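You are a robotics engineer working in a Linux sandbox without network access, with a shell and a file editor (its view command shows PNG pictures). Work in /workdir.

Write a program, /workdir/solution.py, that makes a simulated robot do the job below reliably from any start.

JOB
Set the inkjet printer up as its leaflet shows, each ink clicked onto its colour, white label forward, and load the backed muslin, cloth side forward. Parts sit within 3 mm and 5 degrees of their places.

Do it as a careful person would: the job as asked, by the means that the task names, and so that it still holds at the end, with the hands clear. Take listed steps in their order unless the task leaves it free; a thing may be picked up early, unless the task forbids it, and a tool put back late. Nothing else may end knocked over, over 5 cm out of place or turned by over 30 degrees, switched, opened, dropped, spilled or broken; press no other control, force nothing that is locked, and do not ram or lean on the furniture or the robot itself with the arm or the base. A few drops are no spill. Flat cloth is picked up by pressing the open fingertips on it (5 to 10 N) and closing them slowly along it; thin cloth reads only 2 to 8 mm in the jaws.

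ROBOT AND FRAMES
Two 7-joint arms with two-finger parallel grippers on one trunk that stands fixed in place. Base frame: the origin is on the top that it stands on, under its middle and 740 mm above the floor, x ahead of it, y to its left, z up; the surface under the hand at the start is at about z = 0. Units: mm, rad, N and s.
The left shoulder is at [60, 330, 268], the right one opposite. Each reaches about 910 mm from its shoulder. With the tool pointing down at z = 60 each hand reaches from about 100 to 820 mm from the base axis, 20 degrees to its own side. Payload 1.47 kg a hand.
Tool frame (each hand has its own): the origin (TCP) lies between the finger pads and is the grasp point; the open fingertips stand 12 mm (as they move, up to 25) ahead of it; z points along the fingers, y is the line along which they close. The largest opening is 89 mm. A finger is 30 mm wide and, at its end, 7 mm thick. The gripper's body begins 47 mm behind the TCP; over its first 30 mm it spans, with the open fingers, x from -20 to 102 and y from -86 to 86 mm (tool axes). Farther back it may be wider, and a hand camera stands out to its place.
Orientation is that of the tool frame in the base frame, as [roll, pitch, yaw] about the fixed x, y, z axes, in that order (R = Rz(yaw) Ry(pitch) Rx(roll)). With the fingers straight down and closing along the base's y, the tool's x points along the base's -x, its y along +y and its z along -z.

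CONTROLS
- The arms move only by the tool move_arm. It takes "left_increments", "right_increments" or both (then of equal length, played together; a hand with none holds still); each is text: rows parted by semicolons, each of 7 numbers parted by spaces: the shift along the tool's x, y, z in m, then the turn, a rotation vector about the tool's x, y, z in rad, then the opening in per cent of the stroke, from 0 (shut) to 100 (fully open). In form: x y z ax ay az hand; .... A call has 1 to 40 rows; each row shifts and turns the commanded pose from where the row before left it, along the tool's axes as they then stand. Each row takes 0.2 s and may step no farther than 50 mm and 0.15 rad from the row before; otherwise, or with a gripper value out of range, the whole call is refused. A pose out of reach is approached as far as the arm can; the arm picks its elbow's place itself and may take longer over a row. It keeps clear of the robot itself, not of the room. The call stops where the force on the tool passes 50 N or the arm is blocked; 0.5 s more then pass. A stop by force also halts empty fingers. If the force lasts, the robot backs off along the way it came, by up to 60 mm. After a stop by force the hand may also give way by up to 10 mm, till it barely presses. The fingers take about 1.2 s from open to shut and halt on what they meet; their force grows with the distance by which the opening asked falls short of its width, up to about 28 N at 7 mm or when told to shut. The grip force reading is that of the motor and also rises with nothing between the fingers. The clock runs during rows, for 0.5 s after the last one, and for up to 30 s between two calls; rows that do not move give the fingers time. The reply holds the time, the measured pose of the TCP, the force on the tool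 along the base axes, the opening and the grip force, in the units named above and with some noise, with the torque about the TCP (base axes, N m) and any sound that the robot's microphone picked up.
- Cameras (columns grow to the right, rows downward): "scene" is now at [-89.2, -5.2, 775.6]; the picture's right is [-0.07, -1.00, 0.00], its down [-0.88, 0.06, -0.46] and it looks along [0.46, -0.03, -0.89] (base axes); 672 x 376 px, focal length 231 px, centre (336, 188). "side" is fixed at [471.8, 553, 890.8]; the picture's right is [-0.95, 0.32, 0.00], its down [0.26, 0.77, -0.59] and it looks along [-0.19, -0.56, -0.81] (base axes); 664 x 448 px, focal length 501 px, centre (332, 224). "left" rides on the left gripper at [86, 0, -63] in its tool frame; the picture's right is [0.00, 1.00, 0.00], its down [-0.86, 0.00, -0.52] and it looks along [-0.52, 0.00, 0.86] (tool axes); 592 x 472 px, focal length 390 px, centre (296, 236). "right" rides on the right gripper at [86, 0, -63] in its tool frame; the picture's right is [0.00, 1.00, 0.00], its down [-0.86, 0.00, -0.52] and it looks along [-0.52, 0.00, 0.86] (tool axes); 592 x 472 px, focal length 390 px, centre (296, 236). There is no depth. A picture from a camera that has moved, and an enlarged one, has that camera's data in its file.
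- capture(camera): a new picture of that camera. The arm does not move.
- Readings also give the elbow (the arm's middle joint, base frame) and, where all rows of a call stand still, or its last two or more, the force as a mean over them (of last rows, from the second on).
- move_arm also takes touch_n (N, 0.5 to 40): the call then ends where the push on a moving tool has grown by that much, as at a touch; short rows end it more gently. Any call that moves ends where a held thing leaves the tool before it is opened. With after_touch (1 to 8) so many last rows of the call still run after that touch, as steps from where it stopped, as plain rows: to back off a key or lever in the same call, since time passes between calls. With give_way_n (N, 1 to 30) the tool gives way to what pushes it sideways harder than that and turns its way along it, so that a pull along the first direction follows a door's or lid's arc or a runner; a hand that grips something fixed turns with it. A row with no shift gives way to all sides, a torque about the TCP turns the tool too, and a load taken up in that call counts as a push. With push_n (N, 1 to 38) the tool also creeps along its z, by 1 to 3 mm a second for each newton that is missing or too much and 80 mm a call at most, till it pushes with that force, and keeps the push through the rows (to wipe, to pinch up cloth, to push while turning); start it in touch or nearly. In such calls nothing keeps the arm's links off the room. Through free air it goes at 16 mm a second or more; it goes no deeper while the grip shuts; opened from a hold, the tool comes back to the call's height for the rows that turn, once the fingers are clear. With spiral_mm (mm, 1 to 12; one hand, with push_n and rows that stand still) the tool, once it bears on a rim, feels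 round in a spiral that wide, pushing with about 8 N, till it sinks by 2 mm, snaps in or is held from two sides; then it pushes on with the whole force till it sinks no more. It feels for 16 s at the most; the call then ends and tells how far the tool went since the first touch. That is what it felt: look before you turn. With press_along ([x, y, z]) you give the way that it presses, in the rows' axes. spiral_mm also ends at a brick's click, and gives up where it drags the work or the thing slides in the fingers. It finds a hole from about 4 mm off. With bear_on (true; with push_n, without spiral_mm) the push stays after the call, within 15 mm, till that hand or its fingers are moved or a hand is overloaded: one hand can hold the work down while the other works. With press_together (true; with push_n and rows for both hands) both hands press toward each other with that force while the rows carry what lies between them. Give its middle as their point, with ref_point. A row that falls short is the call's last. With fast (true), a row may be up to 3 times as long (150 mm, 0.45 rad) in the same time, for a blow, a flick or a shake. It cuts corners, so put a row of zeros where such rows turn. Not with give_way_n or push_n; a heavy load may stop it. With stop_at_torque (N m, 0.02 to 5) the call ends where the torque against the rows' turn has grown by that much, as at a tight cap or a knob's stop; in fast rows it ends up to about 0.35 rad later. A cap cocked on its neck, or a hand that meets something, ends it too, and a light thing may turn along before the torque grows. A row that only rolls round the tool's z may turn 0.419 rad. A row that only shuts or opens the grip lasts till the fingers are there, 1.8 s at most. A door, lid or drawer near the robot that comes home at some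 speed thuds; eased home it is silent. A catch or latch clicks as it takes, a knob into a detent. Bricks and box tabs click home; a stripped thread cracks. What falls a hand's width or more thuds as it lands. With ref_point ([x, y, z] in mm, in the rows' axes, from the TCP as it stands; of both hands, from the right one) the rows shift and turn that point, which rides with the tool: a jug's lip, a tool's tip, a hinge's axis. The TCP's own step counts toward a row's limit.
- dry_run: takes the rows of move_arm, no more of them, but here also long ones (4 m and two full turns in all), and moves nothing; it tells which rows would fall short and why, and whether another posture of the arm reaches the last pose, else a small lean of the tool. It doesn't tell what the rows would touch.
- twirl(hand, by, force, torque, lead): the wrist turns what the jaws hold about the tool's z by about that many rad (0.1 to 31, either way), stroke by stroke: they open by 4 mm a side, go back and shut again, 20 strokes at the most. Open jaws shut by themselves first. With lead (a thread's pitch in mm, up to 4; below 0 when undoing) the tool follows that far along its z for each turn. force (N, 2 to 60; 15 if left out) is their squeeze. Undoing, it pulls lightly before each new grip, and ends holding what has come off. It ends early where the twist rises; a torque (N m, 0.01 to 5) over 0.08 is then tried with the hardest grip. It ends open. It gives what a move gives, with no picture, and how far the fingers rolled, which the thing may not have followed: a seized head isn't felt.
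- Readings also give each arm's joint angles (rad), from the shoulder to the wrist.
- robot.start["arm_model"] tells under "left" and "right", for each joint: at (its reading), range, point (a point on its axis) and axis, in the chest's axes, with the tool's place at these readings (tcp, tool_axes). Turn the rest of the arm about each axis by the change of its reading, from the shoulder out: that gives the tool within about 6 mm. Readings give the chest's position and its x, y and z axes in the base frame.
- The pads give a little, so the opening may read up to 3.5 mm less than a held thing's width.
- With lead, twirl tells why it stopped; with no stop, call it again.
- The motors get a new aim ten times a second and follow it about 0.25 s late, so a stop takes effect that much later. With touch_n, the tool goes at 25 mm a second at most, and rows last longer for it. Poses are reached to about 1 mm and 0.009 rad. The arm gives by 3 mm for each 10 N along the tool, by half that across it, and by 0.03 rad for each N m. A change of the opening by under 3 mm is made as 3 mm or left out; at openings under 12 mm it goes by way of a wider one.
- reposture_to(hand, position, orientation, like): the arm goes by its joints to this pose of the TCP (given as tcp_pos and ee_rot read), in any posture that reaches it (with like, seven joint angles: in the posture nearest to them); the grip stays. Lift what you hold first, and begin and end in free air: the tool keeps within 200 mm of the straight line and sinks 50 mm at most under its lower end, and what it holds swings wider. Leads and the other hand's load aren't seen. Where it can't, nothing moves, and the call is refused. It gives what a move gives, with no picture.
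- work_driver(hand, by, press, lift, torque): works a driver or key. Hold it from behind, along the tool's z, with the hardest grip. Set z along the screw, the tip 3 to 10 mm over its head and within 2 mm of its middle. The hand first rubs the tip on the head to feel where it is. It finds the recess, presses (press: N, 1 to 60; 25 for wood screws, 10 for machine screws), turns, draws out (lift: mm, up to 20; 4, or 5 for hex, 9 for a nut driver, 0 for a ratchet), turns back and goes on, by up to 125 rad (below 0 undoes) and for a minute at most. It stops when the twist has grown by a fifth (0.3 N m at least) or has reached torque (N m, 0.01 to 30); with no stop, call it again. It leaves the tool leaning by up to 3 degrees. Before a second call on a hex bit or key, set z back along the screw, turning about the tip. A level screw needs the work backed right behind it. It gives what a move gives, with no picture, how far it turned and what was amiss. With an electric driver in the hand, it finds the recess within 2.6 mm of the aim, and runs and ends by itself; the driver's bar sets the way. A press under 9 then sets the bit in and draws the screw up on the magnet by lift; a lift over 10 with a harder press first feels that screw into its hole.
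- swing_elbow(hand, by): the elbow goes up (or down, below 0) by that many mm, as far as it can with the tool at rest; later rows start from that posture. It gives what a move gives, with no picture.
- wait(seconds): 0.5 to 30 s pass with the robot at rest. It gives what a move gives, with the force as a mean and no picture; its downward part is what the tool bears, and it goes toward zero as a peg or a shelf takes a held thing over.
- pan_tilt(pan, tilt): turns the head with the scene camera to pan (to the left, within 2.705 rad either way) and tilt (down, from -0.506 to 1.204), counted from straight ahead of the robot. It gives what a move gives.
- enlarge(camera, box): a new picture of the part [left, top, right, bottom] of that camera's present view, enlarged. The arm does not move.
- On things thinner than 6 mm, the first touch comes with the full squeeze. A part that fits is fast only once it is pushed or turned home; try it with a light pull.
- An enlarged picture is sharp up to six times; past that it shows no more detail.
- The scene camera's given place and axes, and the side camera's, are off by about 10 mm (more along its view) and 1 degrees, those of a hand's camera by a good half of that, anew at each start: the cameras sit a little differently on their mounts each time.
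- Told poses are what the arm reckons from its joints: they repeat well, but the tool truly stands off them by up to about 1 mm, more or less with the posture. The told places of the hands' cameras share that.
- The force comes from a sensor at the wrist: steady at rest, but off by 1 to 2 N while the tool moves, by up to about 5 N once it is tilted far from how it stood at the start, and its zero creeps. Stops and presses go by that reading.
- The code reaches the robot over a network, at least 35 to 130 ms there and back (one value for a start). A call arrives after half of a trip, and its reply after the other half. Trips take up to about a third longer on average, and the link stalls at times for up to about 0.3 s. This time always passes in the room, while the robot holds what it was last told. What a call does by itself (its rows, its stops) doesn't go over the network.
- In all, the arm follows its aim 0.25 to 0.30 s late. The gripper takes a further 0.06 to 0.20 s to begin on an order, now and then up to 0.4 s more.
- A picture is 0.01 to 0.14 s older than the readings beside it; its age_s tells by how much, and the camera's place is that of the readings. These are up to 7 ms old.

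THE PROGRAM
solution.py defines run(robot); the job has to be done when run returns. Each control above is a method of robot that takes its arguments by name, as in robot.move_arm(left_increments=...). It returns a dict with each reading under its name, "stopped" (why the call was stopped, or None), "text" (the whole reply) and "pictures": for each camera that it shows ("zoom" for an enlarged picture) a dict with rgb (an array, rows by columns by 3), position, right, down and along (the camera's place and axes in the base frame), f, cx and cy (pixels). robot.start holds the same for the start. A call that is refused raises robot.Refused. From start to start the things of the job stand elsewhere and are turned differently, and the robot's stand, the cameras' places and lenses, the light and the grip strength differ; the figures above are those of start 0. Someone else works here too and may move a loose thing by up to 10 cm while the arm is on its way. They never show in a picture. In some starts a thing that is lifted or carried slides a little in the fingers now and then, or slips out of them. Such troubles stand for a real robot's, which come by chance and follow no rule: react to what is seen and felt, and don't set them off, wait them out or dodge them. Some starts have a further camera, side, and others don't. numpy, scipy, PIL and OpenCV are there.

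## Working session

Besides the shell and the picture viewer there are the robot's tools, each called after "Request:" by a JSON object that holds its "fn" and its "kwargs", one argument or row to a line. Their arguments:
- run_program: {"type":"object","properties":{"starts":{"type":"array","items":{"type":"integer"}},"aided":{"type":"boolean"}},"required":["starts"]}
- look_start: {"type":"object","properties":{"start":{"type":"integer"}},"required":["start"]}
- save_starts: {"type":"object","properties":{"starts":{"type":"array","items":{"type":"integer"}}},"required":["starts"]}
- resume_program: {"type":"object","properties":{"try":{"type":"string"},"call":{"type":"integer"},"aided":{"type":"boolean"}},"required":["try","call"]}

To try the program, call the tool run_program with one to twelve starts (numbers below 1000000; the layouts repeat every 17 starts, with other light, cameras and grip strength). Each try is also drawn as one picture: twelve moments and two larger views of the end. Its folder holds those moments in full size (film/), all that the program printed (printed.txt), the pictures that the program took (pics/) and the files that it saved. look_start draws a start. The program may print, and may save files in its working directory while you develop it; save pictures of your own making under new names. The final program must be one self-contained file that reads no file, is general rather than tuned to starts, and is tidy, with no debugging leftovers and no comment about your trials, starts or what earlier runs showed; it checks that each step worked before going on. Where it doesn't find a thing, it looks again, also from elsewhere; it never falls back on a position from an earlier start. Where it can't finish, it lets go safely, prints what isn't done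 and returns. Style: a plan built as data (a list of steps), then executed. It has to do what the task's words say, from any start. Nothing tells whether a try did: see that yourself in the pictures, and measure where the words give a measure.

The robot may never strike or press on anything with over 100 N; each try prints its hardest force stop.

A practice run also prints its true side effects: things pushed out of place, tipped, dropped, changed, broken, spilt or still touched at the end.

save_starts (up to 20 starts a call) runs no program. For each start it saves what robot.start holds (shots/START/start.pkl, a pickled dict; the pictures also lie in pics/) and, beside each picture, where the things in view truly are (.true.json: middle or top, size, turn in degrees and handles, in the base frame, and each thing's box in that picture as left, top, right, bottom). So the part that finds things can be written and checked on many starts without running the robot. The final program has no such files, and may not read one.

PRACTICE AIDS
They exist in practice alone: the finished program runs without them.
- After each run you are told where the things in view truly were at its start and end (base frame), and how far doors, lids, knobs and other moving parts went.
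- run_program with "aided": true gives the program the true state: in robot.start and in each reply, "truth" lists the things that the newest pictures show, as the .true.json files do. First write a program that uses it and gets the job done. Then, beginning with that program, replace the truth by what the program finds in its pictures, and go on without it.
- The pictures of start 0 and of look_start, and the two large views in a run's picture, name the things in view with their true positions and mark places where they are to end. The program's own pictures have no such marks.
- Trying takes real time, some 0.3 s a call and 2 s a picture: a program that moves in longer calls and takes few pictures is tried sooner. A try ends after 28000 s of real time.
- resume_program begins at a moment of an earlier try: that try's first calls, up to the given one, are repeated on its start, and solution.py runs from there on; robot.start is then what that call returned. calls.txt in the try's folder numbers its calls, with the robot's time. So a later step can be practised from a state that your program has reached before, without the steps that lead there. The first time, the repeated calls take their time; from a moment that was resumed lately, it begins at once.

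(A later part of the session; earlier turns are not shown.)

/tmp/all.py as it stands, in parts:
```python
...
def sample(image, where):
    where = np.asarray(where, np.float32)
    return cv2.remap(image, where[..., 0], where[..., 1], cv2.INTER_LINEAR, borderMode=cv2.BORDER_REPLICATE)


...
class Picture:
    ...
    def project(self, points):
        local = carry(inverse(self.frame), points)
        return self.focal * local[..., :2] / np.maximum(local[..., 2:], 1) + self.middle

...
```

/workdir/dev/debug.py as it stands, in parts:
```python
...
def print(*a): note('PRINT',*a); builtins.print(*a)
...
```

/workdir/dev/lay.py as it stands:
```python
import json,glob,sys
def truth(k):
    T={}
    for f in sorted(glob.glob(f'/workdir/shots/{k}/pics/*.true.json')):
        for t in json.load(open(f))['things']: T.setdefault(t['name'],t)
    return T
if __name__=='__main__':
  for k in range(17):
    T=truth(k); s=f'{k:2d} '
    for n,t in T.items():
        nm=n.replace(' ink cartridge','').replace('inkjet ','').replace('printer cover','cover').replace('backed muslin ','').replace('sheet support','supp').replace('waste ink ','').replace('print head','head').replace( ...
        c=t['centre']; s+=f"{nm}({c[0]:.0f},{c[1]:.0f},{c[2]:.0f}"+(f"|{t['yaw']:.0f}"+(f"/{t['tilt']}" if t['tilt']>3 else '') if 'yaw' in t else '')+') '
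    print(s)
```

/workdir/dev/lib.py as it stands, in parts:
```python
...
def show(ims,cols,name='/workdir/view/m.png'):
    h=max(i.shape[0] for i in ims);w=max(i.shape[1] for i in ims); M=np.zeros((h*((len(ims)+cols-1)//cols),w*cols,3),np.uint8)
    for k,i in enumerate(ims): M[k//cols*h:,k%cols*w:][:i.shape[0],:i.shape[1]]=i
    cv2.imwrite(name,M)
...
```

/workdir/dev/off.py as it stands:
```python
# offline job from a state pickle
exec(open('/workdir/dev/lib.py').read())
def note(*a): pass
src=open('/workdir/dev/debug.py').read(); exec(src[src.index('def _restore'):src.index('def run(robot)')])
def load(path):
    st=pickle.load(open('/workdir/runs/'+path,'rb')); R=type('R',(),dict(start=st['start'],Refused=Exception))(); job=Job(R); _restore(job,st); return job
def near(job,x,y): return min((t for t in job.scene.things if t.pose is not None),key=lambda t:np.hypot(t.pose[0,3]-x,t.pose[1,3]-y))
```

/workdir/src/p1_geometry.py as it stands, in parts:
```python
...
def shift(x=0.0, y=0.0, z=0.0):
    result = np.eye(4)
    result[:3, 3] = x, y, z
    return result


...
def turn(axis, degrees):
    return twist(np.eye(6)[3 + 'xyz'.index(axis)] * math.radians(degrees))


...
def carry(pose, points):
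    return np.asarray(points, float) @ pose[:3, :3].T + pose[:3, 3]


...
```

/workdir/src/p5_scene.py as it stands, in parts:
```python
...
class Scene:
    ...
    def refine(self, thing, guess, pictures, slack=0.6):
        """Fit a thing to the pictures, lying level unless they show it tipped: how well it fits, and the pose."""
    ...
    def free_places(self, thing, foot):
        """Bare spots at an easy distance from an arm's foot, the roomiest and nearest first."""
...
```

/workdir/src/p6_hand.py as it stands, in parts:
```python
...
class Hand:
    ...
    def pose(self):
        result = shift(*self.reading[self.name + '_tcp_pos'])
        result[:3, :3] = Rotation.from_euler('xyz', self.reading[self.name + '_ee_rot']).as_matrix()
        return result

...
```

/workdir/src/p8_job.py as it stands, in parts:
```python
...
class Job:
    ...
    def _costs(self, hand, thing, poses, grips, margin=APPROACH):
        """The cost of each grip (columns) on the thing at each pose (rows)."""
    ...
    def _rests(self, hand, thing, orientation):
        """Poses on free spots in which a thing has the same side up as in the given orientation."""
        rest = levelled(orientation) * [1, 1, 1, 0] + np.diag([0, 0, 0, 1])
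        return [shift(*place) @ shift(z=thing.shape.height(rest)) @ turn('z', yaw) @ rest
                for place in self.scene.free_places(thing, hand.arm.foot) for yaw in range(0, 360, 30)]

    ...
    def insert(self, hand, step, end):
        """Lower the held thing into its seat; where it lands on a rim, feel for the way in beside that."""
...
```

View /workdir/view/m.png

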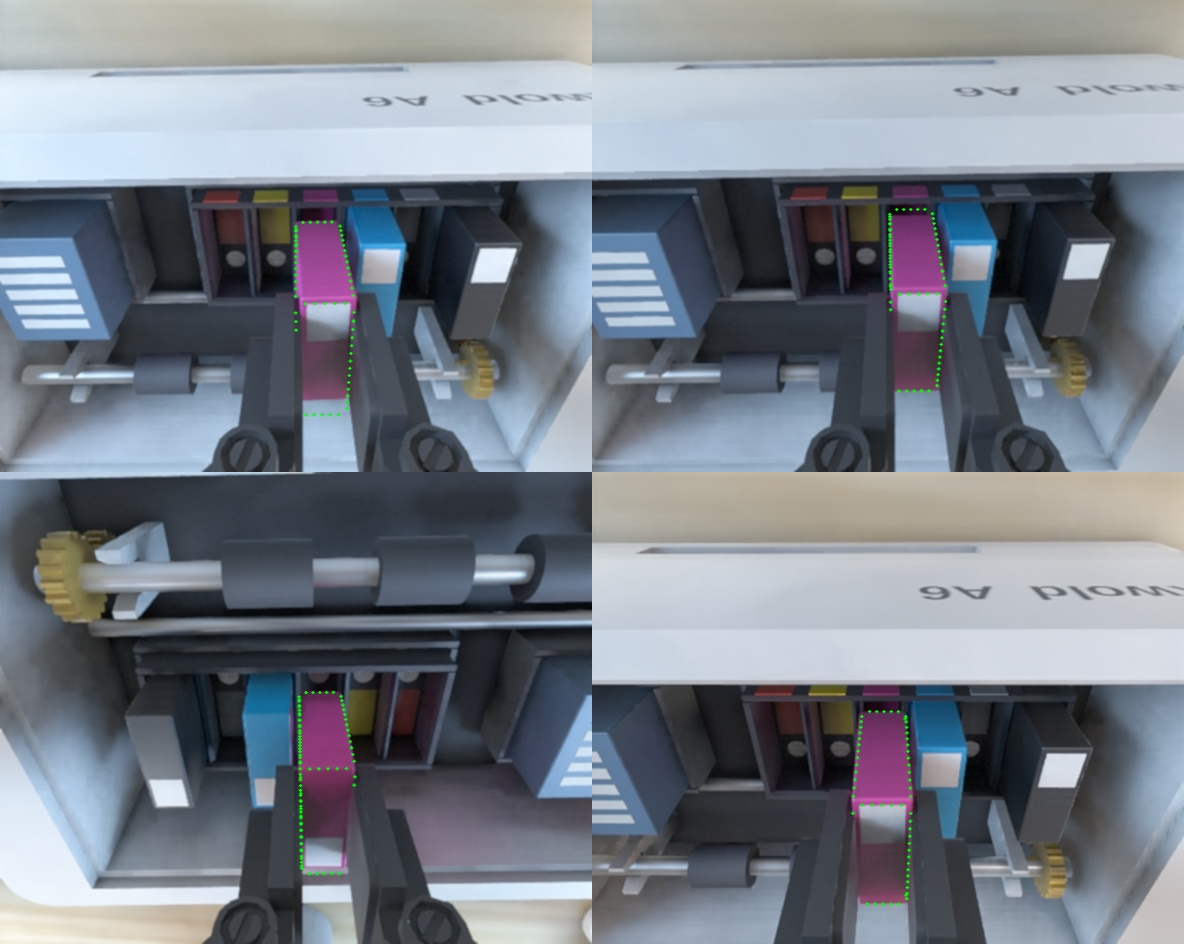

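```bash
cd /workdir; cat >> dev/off.py <<'E'
import json
from PIL import Image
def pic(job,run,name,hand=None):
    b=f'/workdir/runs/{run}/pics/{name}'; d=json.load(open(b+'.json')); d['rgb']=np.array(Image.open(b+'.png').convert('RGB'))
    hand=hand or name.split('_')[1]; p=Picture(d,job.hands[hand].camera,NOTHING); p.raw=d['rgb']; return p
E
ls runs/015_start19/pics | grep png | sort -n | tr '\n' ' ' | cut -c1-900; echo; cat runs/015_start19/pics/980_zoom.json | head -c 600; echo; grep -n "view\|inspected" runs/015_start19/log.txt | sed -n 1,24p | cut -c1-150
```

```text
291_zoom.png 305_left.png 319_left.png 326_left.png 349_zoom.png 352_zoom.png 361_left.png 378_left.png 385_left.png 415_zoom.png 418_zoom.png 436_zoom.png 439_zoom.png 457_zoom.png 460_zoom.png 486_zoom.png 489_zoom.png 498_left.png 514_left.png 520_left.png 542_zoom.png 545_zoom.png 557_right.png 574_right.png 580_right.png 616_right.png 632_zoom.png 635_zoom.png 647_right.png 666_right.png 672_right.png 708_right.png 721_zoom.png 724_zoom.png 736_left.png 754_left.png 760_left.png 796_left.png 812_zoom.png 815_zoom.png 827_left.png 845_left.png 851_left.png 874_zoom.png 877_zoom.png 885_right.png 901_right.png 908_right.png 943_right.png 958_right.png 971_zoom.png 974_zoom.png 977_zoom.png 980_zoom.png 992_left.png 1011_left.png 1017_left.png 1039_zoom.png 1042_zoom.png 1068_zoom.png 1071_zoom.png 1079_right.png 1093_right.png 1096_right.png 1099_right.png 1102_zoom.png 1105_zoom.png 

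{"position": [82.5, 18.8, 245.7], "right": [0.7079, 0.7063, -0.0006], "down": [0.6629, -0.664, 0.3458], "along": [0.2439, -0.2452, -0.9383], "f": 699.1, "cx": 296.9, "cy": 236.9, "age_s": 0.025}
12:312 431s view print head (281.5,3.1,49.1|-84/0) 0.87 o6 ~print [ 0.47 -0.89 1.08]
13:315 436s view print head (281.3,3.3,48.7|-84/0) 0.89 o7 ~print [ 0.25 -0.72 0.66]
15:315 436s inspected print head (281.3,3.3,48.7|-84/0) 0.89 ~print [ 0.26 -0.72 0.66]
29:375 510s view ink cartridge (277.5,48.2,71.8|-84/0) 0.82 o13 ~black [ 0.46 -0.85 -1.16]
30:378 514s view ink cartridge (277.1,47.9,71.7|-83/0) 0.80 o14 ~black [ 0.1 -1.13 -1.27]
32:378 514s inspected ink cartridge (277.1,47.9,71.7|-83/0) 0.80 ~black [ 0.11 -1.13 -1.3 ]
36:395 535s view ink cartridge (276.6,48.3,73.2|-85/0) 0.74 o15 ~black [-0.44 -0.67 0.22]
37:398 539s view ink cartridge (277.2,48.2,71.3|-84/0) 0.81 o16 ~black [ 0.2 -0.8 -1.71]
39:398 539s inspected ink cartridge (277.2,48.2,71.2|-84/0) 0.81 ~black [ 0.21 -0.76 -1.8 ]
43:415 560s view ink cartridge (277.6,48.1,71.6|-85/1) 0.70 o17 ~black [ 0.64 -0.91 -1.36]
44:418 564s view ink cartridge (277.5,47.9,72.2|-84/1) 0.85 o18 ~black [ 0.48 -1.12 -0.81]
46:418 564s inspected ink cartridge (277.5,47.9,72.2|-84/1) 0.85 ~black [ 0.48 -1.12 -0.81]
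59:443 596s view ink cartridge (276.4,48.6,63.2|-84/0) 0.81 o19 ~black [-0.57 -1.37 1.22]
60:446 602s view ink cartridge (276.8,48.6,62.5|-84/0) 0.84 o20 ~black [-0.24 -1.38 0.46]
62:446 602s inspected ink cartridge (276.8,48.7,62.5|-85/0) 0.84 ~black [-0.24 -1.28 0.49]
79:497 665s view ink cartridge (275.7,13.5,68.9|-86/9) 0.75 o26 ~blue i[-5.34 -0.53 6.95]
80:500 669s view ink cartridge (280.6,12.3,62.4|-84/0) 0.86 o27 ~blue i[-0.43 -1.72 0.41]
82:500 669s inspected ink cartridge (280.6,12.3,62.1|-84/0) 0.86 ~blue i[-0.42 -1.7 0.06]
99:584 766s view ink cartridge (123.3,79.0,20.0|-175/0) 0.89 o34 ~pink i[-0.72 -1.02 0. ]
100:587 770s view ink cartridge (124.2,79.1,20.0|-174/0) 0.92 o35 ~pink i[ 0.15 -0.88 0. ]
102:587 770s inspected ink cartridge (124.2,79.1,20.0|-174/0) 0.92 ~pink i[ 0.15 -0.88 0. ]
117:671 870s view ink cartridge (140.4,-39.6,20.0|156/0) 0.83 o42 ~pink i[1.39 0.36 0. ]
118:674 873s view ink cartridge (140.0,-40.9,20.0|156/0) 0.83 o43 ~pink i[ 1.03 -0.88 0. ]
120:674 873s inspected ink cartridge (140.0,-40.9,20.0|156/0) 0.83 ~pink i[ 1.03 -0.88 0. ]
```

```bash
cd /workdir; ls runs/015_start19/state*; cat > dev/t5.py <<'E'
exec(open('/workdir/dev/off.py').read())
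job=load('015_start19/state1140.pkl'); t=near(job,335,-355); print(t.pose,t.oriented)
for o in job.scene.things: print(o.name,None if o.pose is None else o.pose[:3,3],o.seated)
print([p.pose[:3,3] for p in job.scene.trays])
h=job.hands['right']; grips=[*t.shape.seating_grips,*t.shape.other_grips]
t0=time.time(); c=job._costs(h,t,[t.pose],grips)[0]; print(time.time()-t0)
for k in np.argsort(c)[:np.isfinite(c).sum()]: print(k,grips[k].width,grips[k].pose[:3,2],grips[k].pose[:3,0],grips[k].pose[:3,3],c[k].round(2))
print(job.scene.free_places(t,h.arm.foot))
goals=job._rests(h,t,np.eye(4)); C=job._costs(h,t,goals,grips,RELEASE)
print([(k,np.isfinite(C[:,k]).sum()) for k in range(len(grips)) if np.isfinite(C[:,k]).any()])
print(job._costs(h,t,goals,t.shape.seating_grips).min(1))
E
python3 dev/t5.py
```

```text
runs/015_start19/state1000.pkl
runs/015_start19/state1006.pkl
runs/015_start19/state1013.pkl
runs/015_start19/state1031.pkl
runs/015_start19/state1093.pkl
runs/015_start19/state1133.pkl
runs/015_start19/state1173.pkl
runs/015_start19/state1213.pkl
runs/015_start19/state1253.pkl
runs/015_start19/state1293.pkl
runs/015_start19/state1333.pkl
runs/015_start19/state1373.pkl
runs/015_start19/state1413.pkl
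runs/015_start19/state1453.pkl
runs/015_start19/state1493.pkl
runs/015_start19/state1533.pkl
runs/015_start19/state257.pkl
runs/015_start19/state308.pkl
runs/015_start19/state315.pkl
runs/015_start19/state371.pkl
runs/015_start19/state391.pkl
runs/015_start19/state411.pkl
runs/015_start19/state432.pkl
runs/015_start19/state433.pkl
runs/015_start19/state439.pkl
runs/015_start19/state446.pkl
runs/015_start19/state492.pkl
runs/015_start19/state500.pkl
runs/015_start19/state578.pkl
runs/015_start19/state667.pkl
runs/015_start19/state753.pkl
runs/015_start19/state813.pkl
runs/015_start19/state911.pkl
runs/015_start19/state975.pkl
runs/015_start19/state999.pklTraceback (most recent call last):
  File "/workdir/dev/t5.py", line 2, in <module>
    job=load('015_start19/state1140.pkl'); t=near(job,335,-355); print(t.pose,t.oriented)
  File "<string>", line 6, in load
FileNotFoundError: [Errno 2] No such file or directory: '/workdir/runs/015_start19/state1140.pkl'
```

```bash
cd /workdir; sed -i 's/state1140/state1133/' dev/t5.py; python3 dev/t5.py
```

```text
[[   0.     -0.01   -1.    334.95]
 [   0.      1.     -0.01 -354.91]
 [   1.     -0.      0.     13.77]
 [   0.      0.      0.      1.  ]] True
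feed roller [343.86 -25.41  66.08] True
waste pad [ 292.98 -102.3    53.96] True
print head [282.06   4.65  48.68] True
ink cartridge [ 151.6  -415.42    7.  ] False
ink cartridge [ 334.95 -354.91   13.77] False
ink cartridge [ 233.45 -258.52   13.  ] False
ink cartridge [280.58  12.3   62.06] True
ink cartridge [282.9   -5.51  60.77] True
ink cartridge [276.76  48.72  62.49] True
cover [282.01 270.5   15.5 ] False
sheet support [444.6  267.62  58.5 ] False
muslin sheet [398.96 268.76  80.  ] False
[array([340.02, 270.03,   0.  ]), array([ 337.58, -331.14,    0.  ])]
0.033769845962524414
65 42 [-0.97  0.    0.26] [-0.26  0.   -0.97] [22.2   0.   -4.04] 0.12
67 42 [-0.87  0.    0.5 ] [-0.5   0.   -0.87] [23.46  0.   -7.81] 0.42
108 40 [-0.97  0.26 -0.  ] [-0.26 -0.97  0.  ] [22.41 -4.1   0.  ] 0.46
109 40 [-0.97  0.26 -0.  ] [0.26 0.97 0.  ] [22.41 -4.1   0.  ] 0.46
107 40 [-0.87  0.5  -0.  ] [0.5  0.87 0.  ] [23.64 -7.92  0.  ] 0.65
106 40 [-0.87  0.5  -0.  ] [-0.5  -0.87  0.  ] [23.64 -7.92  0.  ] 0.65
115 40 [-0.87 -0.5   0.  ] [-0.5   0.87  0.  ] [23.64  7.92 -0.  ] 0.71
114 40 [-0.87 -0.5   0.  ] [ 0.5  -0.87  0.  ] [23.64  7.92 -0.  ] 0.71
113 40 [-0.97 -0.26  0.  ] [-0.26  0.97  0.  ] [22.41  4.1  -0.  ] 0.81
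112 40 [-0.97 -0.26  0.  ] [ 0.26 -0.97  0.  ] [22.41  4.1  -0.  ] 0.81
111 40 [-1.  0. -0.] [0. 1. 0.] [19.34 -0.    0.  ] 1.0
110 40 [-1.  0. -0.] [-0. -1.  0.] [19.34 -0.    0.  ] 1.0
63 42 [-1.  0. -0.] [ 0.  0. -1.] [19.12  0.    0.  ] 1.0
105 40 [-0.71  0.71 -0.  ] [0.71 0.71 0.  ] [ 22.96 -11.2    0.  ] 1.36
116 40 [-0.71 -0.71  0.  ] [ 0.71 -0.71  0.  ] [22.96 11.2  -0.  ] 1.37
[array([ 335., -355.,    6.]), array([ 335., -415.,    6.]), array([ 350., -295.,    6.]), array([ 140., -565.,    0.])]
[(0, np.int64(45)), (1, np.int64(45)), (2, np.int64(45)), (3, np.int64(45)), (4, np.int64(40)), (5, np.int64(36)), (6, np.int64(29)), (7, np.int64(27)), (8, np.int64(21)), (10, np.int64(8)), (43, np.int64(8)), (45, np.int64(21)), (46, np.int64(27)), (47, np.int64(29)), (48, np.int64(36)), (49, np.int64(40)), (50, np.int64(45)), (51, np.int64(45)), (52, np.int64(36)), (53, np.int64(32)), (54, np.int64(28)), (55, np.int64(24)), (56, np.int64(17)), (58, np.int64(8)), (91, np.int64(8)), (93, np.int64(17)), (94, np.int64(24)), (95, np.int64(28)), (96, np.int64(32)), (97, np.int64(36))]
[0.48 0.48 0.48 0.48 0.48 0.48 0.48 0.48 0.48 0.48 0.48 0.48 0.25 0.25 0.25 0.25 0.25 0.25 0.25 0.25 0.25 0.25 0.25 0.25 0.2  0.2  0.2  0.2  0.2  0.2  0.2  0.2  0.2  0.2  0.2  0.2  1.23 1.23 1.23
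 1.23 1.23 1.23 1.23 1.23 1.23 1.23 1.23 1.23]
```

```bash
cd /workdir; cat > dev/t6.py <<'E'
exec(open('/workdir/dev/off.py').read())
job=load('015_start19/state578.pkl'); t=near(job,124,79); ims=[]
for names,P0 in ((('632_zoom','635_zoom'),shift(124.2,79.1,20)@turn('z',-174.5)),(('721_zoom','724_zoom'),shift(140,-40.9,20)@turn('z',156))):
  ps=[pic(job,'015_start19',n,'left') for n in names]
  s,P=job.scene.refine(t,P0,ps); print(s,P[:3,3])
  for p in ps:
    g=np.dstack(np.meshgrid(np.arange(-12,12,.1),np.arange(-26,26,.1))); pts=carry(P,np.dstack([g,np.full(g.shape[:2],20.15)]))
    im=sample(np.asarray(p.raw,np.float32),p.project(pts)); ims.append(im[...,::-1].astype(np.uint8))
    G=im[...,1]; r=G[110:150].mean(0); c=G[:,100:140].mean(1)
    def ed(v,o): 
        m=(v.max()+np.median(v[v<v.max()*.6]))/2; k=np.flatnonzero(v>m); return o+k[0]*.1,o+k[-1]*.1
    print(ed(r[55:185],-6.5),ed(c[55:300],-20.5))
show(ims,4)
E
python3 dev/t6.py
```

```text
0.9242939910181622 [124.15  79.12  20.  ]
(np.float64(-5.6), np.float64(5.5)) (np.float64(-19.0), np.float64(-5.899999999999999))
(np.float64(-5.6), np.float64(5.5)) (np.float64(-19.0), np.float64(-5.5))
0.25845480159118667 [131.35 -46.02  15.9 ]
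numpy/_core/fromnumeric.py:3860: RuntimeWarning: Mean of empty slice.
  return _methods._mean(a, axis=axis, dtype=dtype,
numpy/_core/_methods.py:144: RuntimeWarning: invalid value encountered in divide
  ret = ret.dtype.type(ret / rcount)
Traceback (most recent call last):
  File "/workdir/dev/t6.py", line 12, in <module>
    print(ed(r[55:185],-6.5),ed(c[55:300],-20.5))
                             ~~^^^^^^^^^^^^^^^^^
  File "/workdir/dev/t6.py", line 11, in ed
    m=(v.max()+np.median(v[v<v.max()*.6]))/2; k=np.flatnonzero(v>m); return o+k[0]*.1,o+k[-1]*.1
                                                                              ~^^^
IndexError: index 0 is out of bounds for axis 0 with size 0
```

View /workdir/view/m.png

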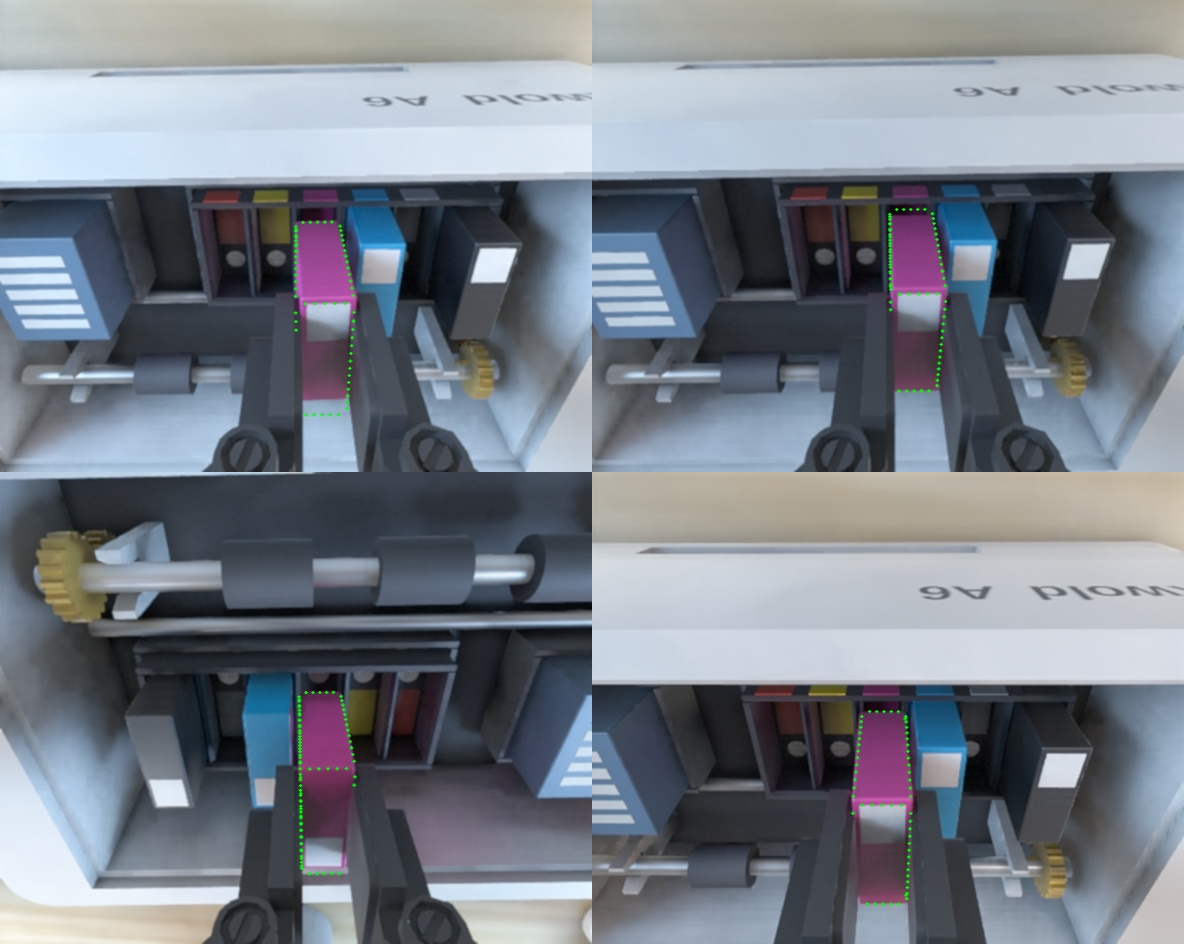

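```bash
cd /workdir; cat > dev/t7.py <<'E'
import sys; sys.path.insert(0,'/workdir/dev')
from lay import truth
import math
for k in range(17):
    T=truth(k); s=f'{k:2d} '
    for n,t in T.items():
        c=t['centre']; r=math.hypot(c[0]-60,c[1]+330)
        if r<215 : s+=f"{n[:5]}({c[0]:.0f},{c[1]:.0f},{c[2]:.0f}|{t.get('yaw',0):.0f}/{t.get('tilt')}) r{r:.0f}  "
    print(s)
print(truth(2)['grey ink cartridge'])
E
python3 dev/t7.py
```

```text
 0 waste(154,-418,22|-153/0) r129  grey (239,-246,26|-95/0) r198  red i(222,-373,13|95/90) r168  
 1 pink (120,-213,7|128/90) r131  
 2 grey (151,-414,7|4/90) r124  yello(257,-371,13|-21/90) r201  red i(232,-258,13|82/90) r186  
 3 yello(171,-232,7|-129/90) r148  
 4 grey (233,-288,13|-72/90) r178  pink (109,-503,7|-44/90) r180  red i(232,-395,13|21/90) r184  
 5 waste(232,-322,28|-109/0) r172  grey (213,-237,26|-9/0) r179  pink (246,-256,13|-10/90) r200  red i(64,-224,7|-87/90) r106  
 6 black(253,-410,26|-90/0) r209  grey (160,-433,26|-2/0) r144  yello(188,-501,13|66/90) r214  
 7 waste(202,-295,22|-94/0) r146  grey (77,-183,7|-35/90) r148  
 8 grey (237,-267,13|76/90) r188  pink (179,-270,13|-140/90) r133  yello(18,-213,7|34/90) r124  
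 9 grey (263,-299,7|-84/90) r205  pink (81,-220,7|59/90) r112  yello(238,-210,13|41/90) r215  
10 grey (44,-194,7|-3/90) r137  blue (256,-273,26|-88/0) r204  pink (265,-345,13|44/90) r206  yello(195,-242,13|46/90) r161  red i(200,-364,13|-13/90) r144  
11 black(216,-203,13|-51/90) r201  grey (239,-346,13|121/90) r180  blue (238,-257,13|84/90) r192  yello(196,-461,7|96/90) r189  red i(194,-333,13|10/90) r134  
12 waste(238,-329,28|-29/0) r178  grey (144,-244,7|-178/90) r120  pink (79,-435,7|11/90) r107  red i(239,-252,13|37/90) r195  
13 grey (224,-416,13|9/90) r185  yello(90,-472,7|60/90) r145  
14 grey (154,-411,7|-176/90) r124  pink (234,-345,13|63/90) r175  yello(242,-267,13|98/90) r193  
15 black(253,-260,26|-90/0) r205  grey (185,-260,26|-90/0) r143  blue (244,-352,13|-47/90) r185  pink (91,-445,7|-144/90) r119  yello(226,-418,13|88/90) r188  red i(184,-501,7|91/90) r211  
16 grey (139,-413,7|98/90) r115  pink (155,-245,20|171/0) r127  red i(225,-392,13|-24/90) r176  
{'name': 'grey ink cartridge', 'centre': [151.0, -414.0, 7.0], 'size': [14.0, 42.0, 40.0], 'yaw': 4.0, 'tilt': 90, 'foot_top_z': [0.0, 15.0]}
```

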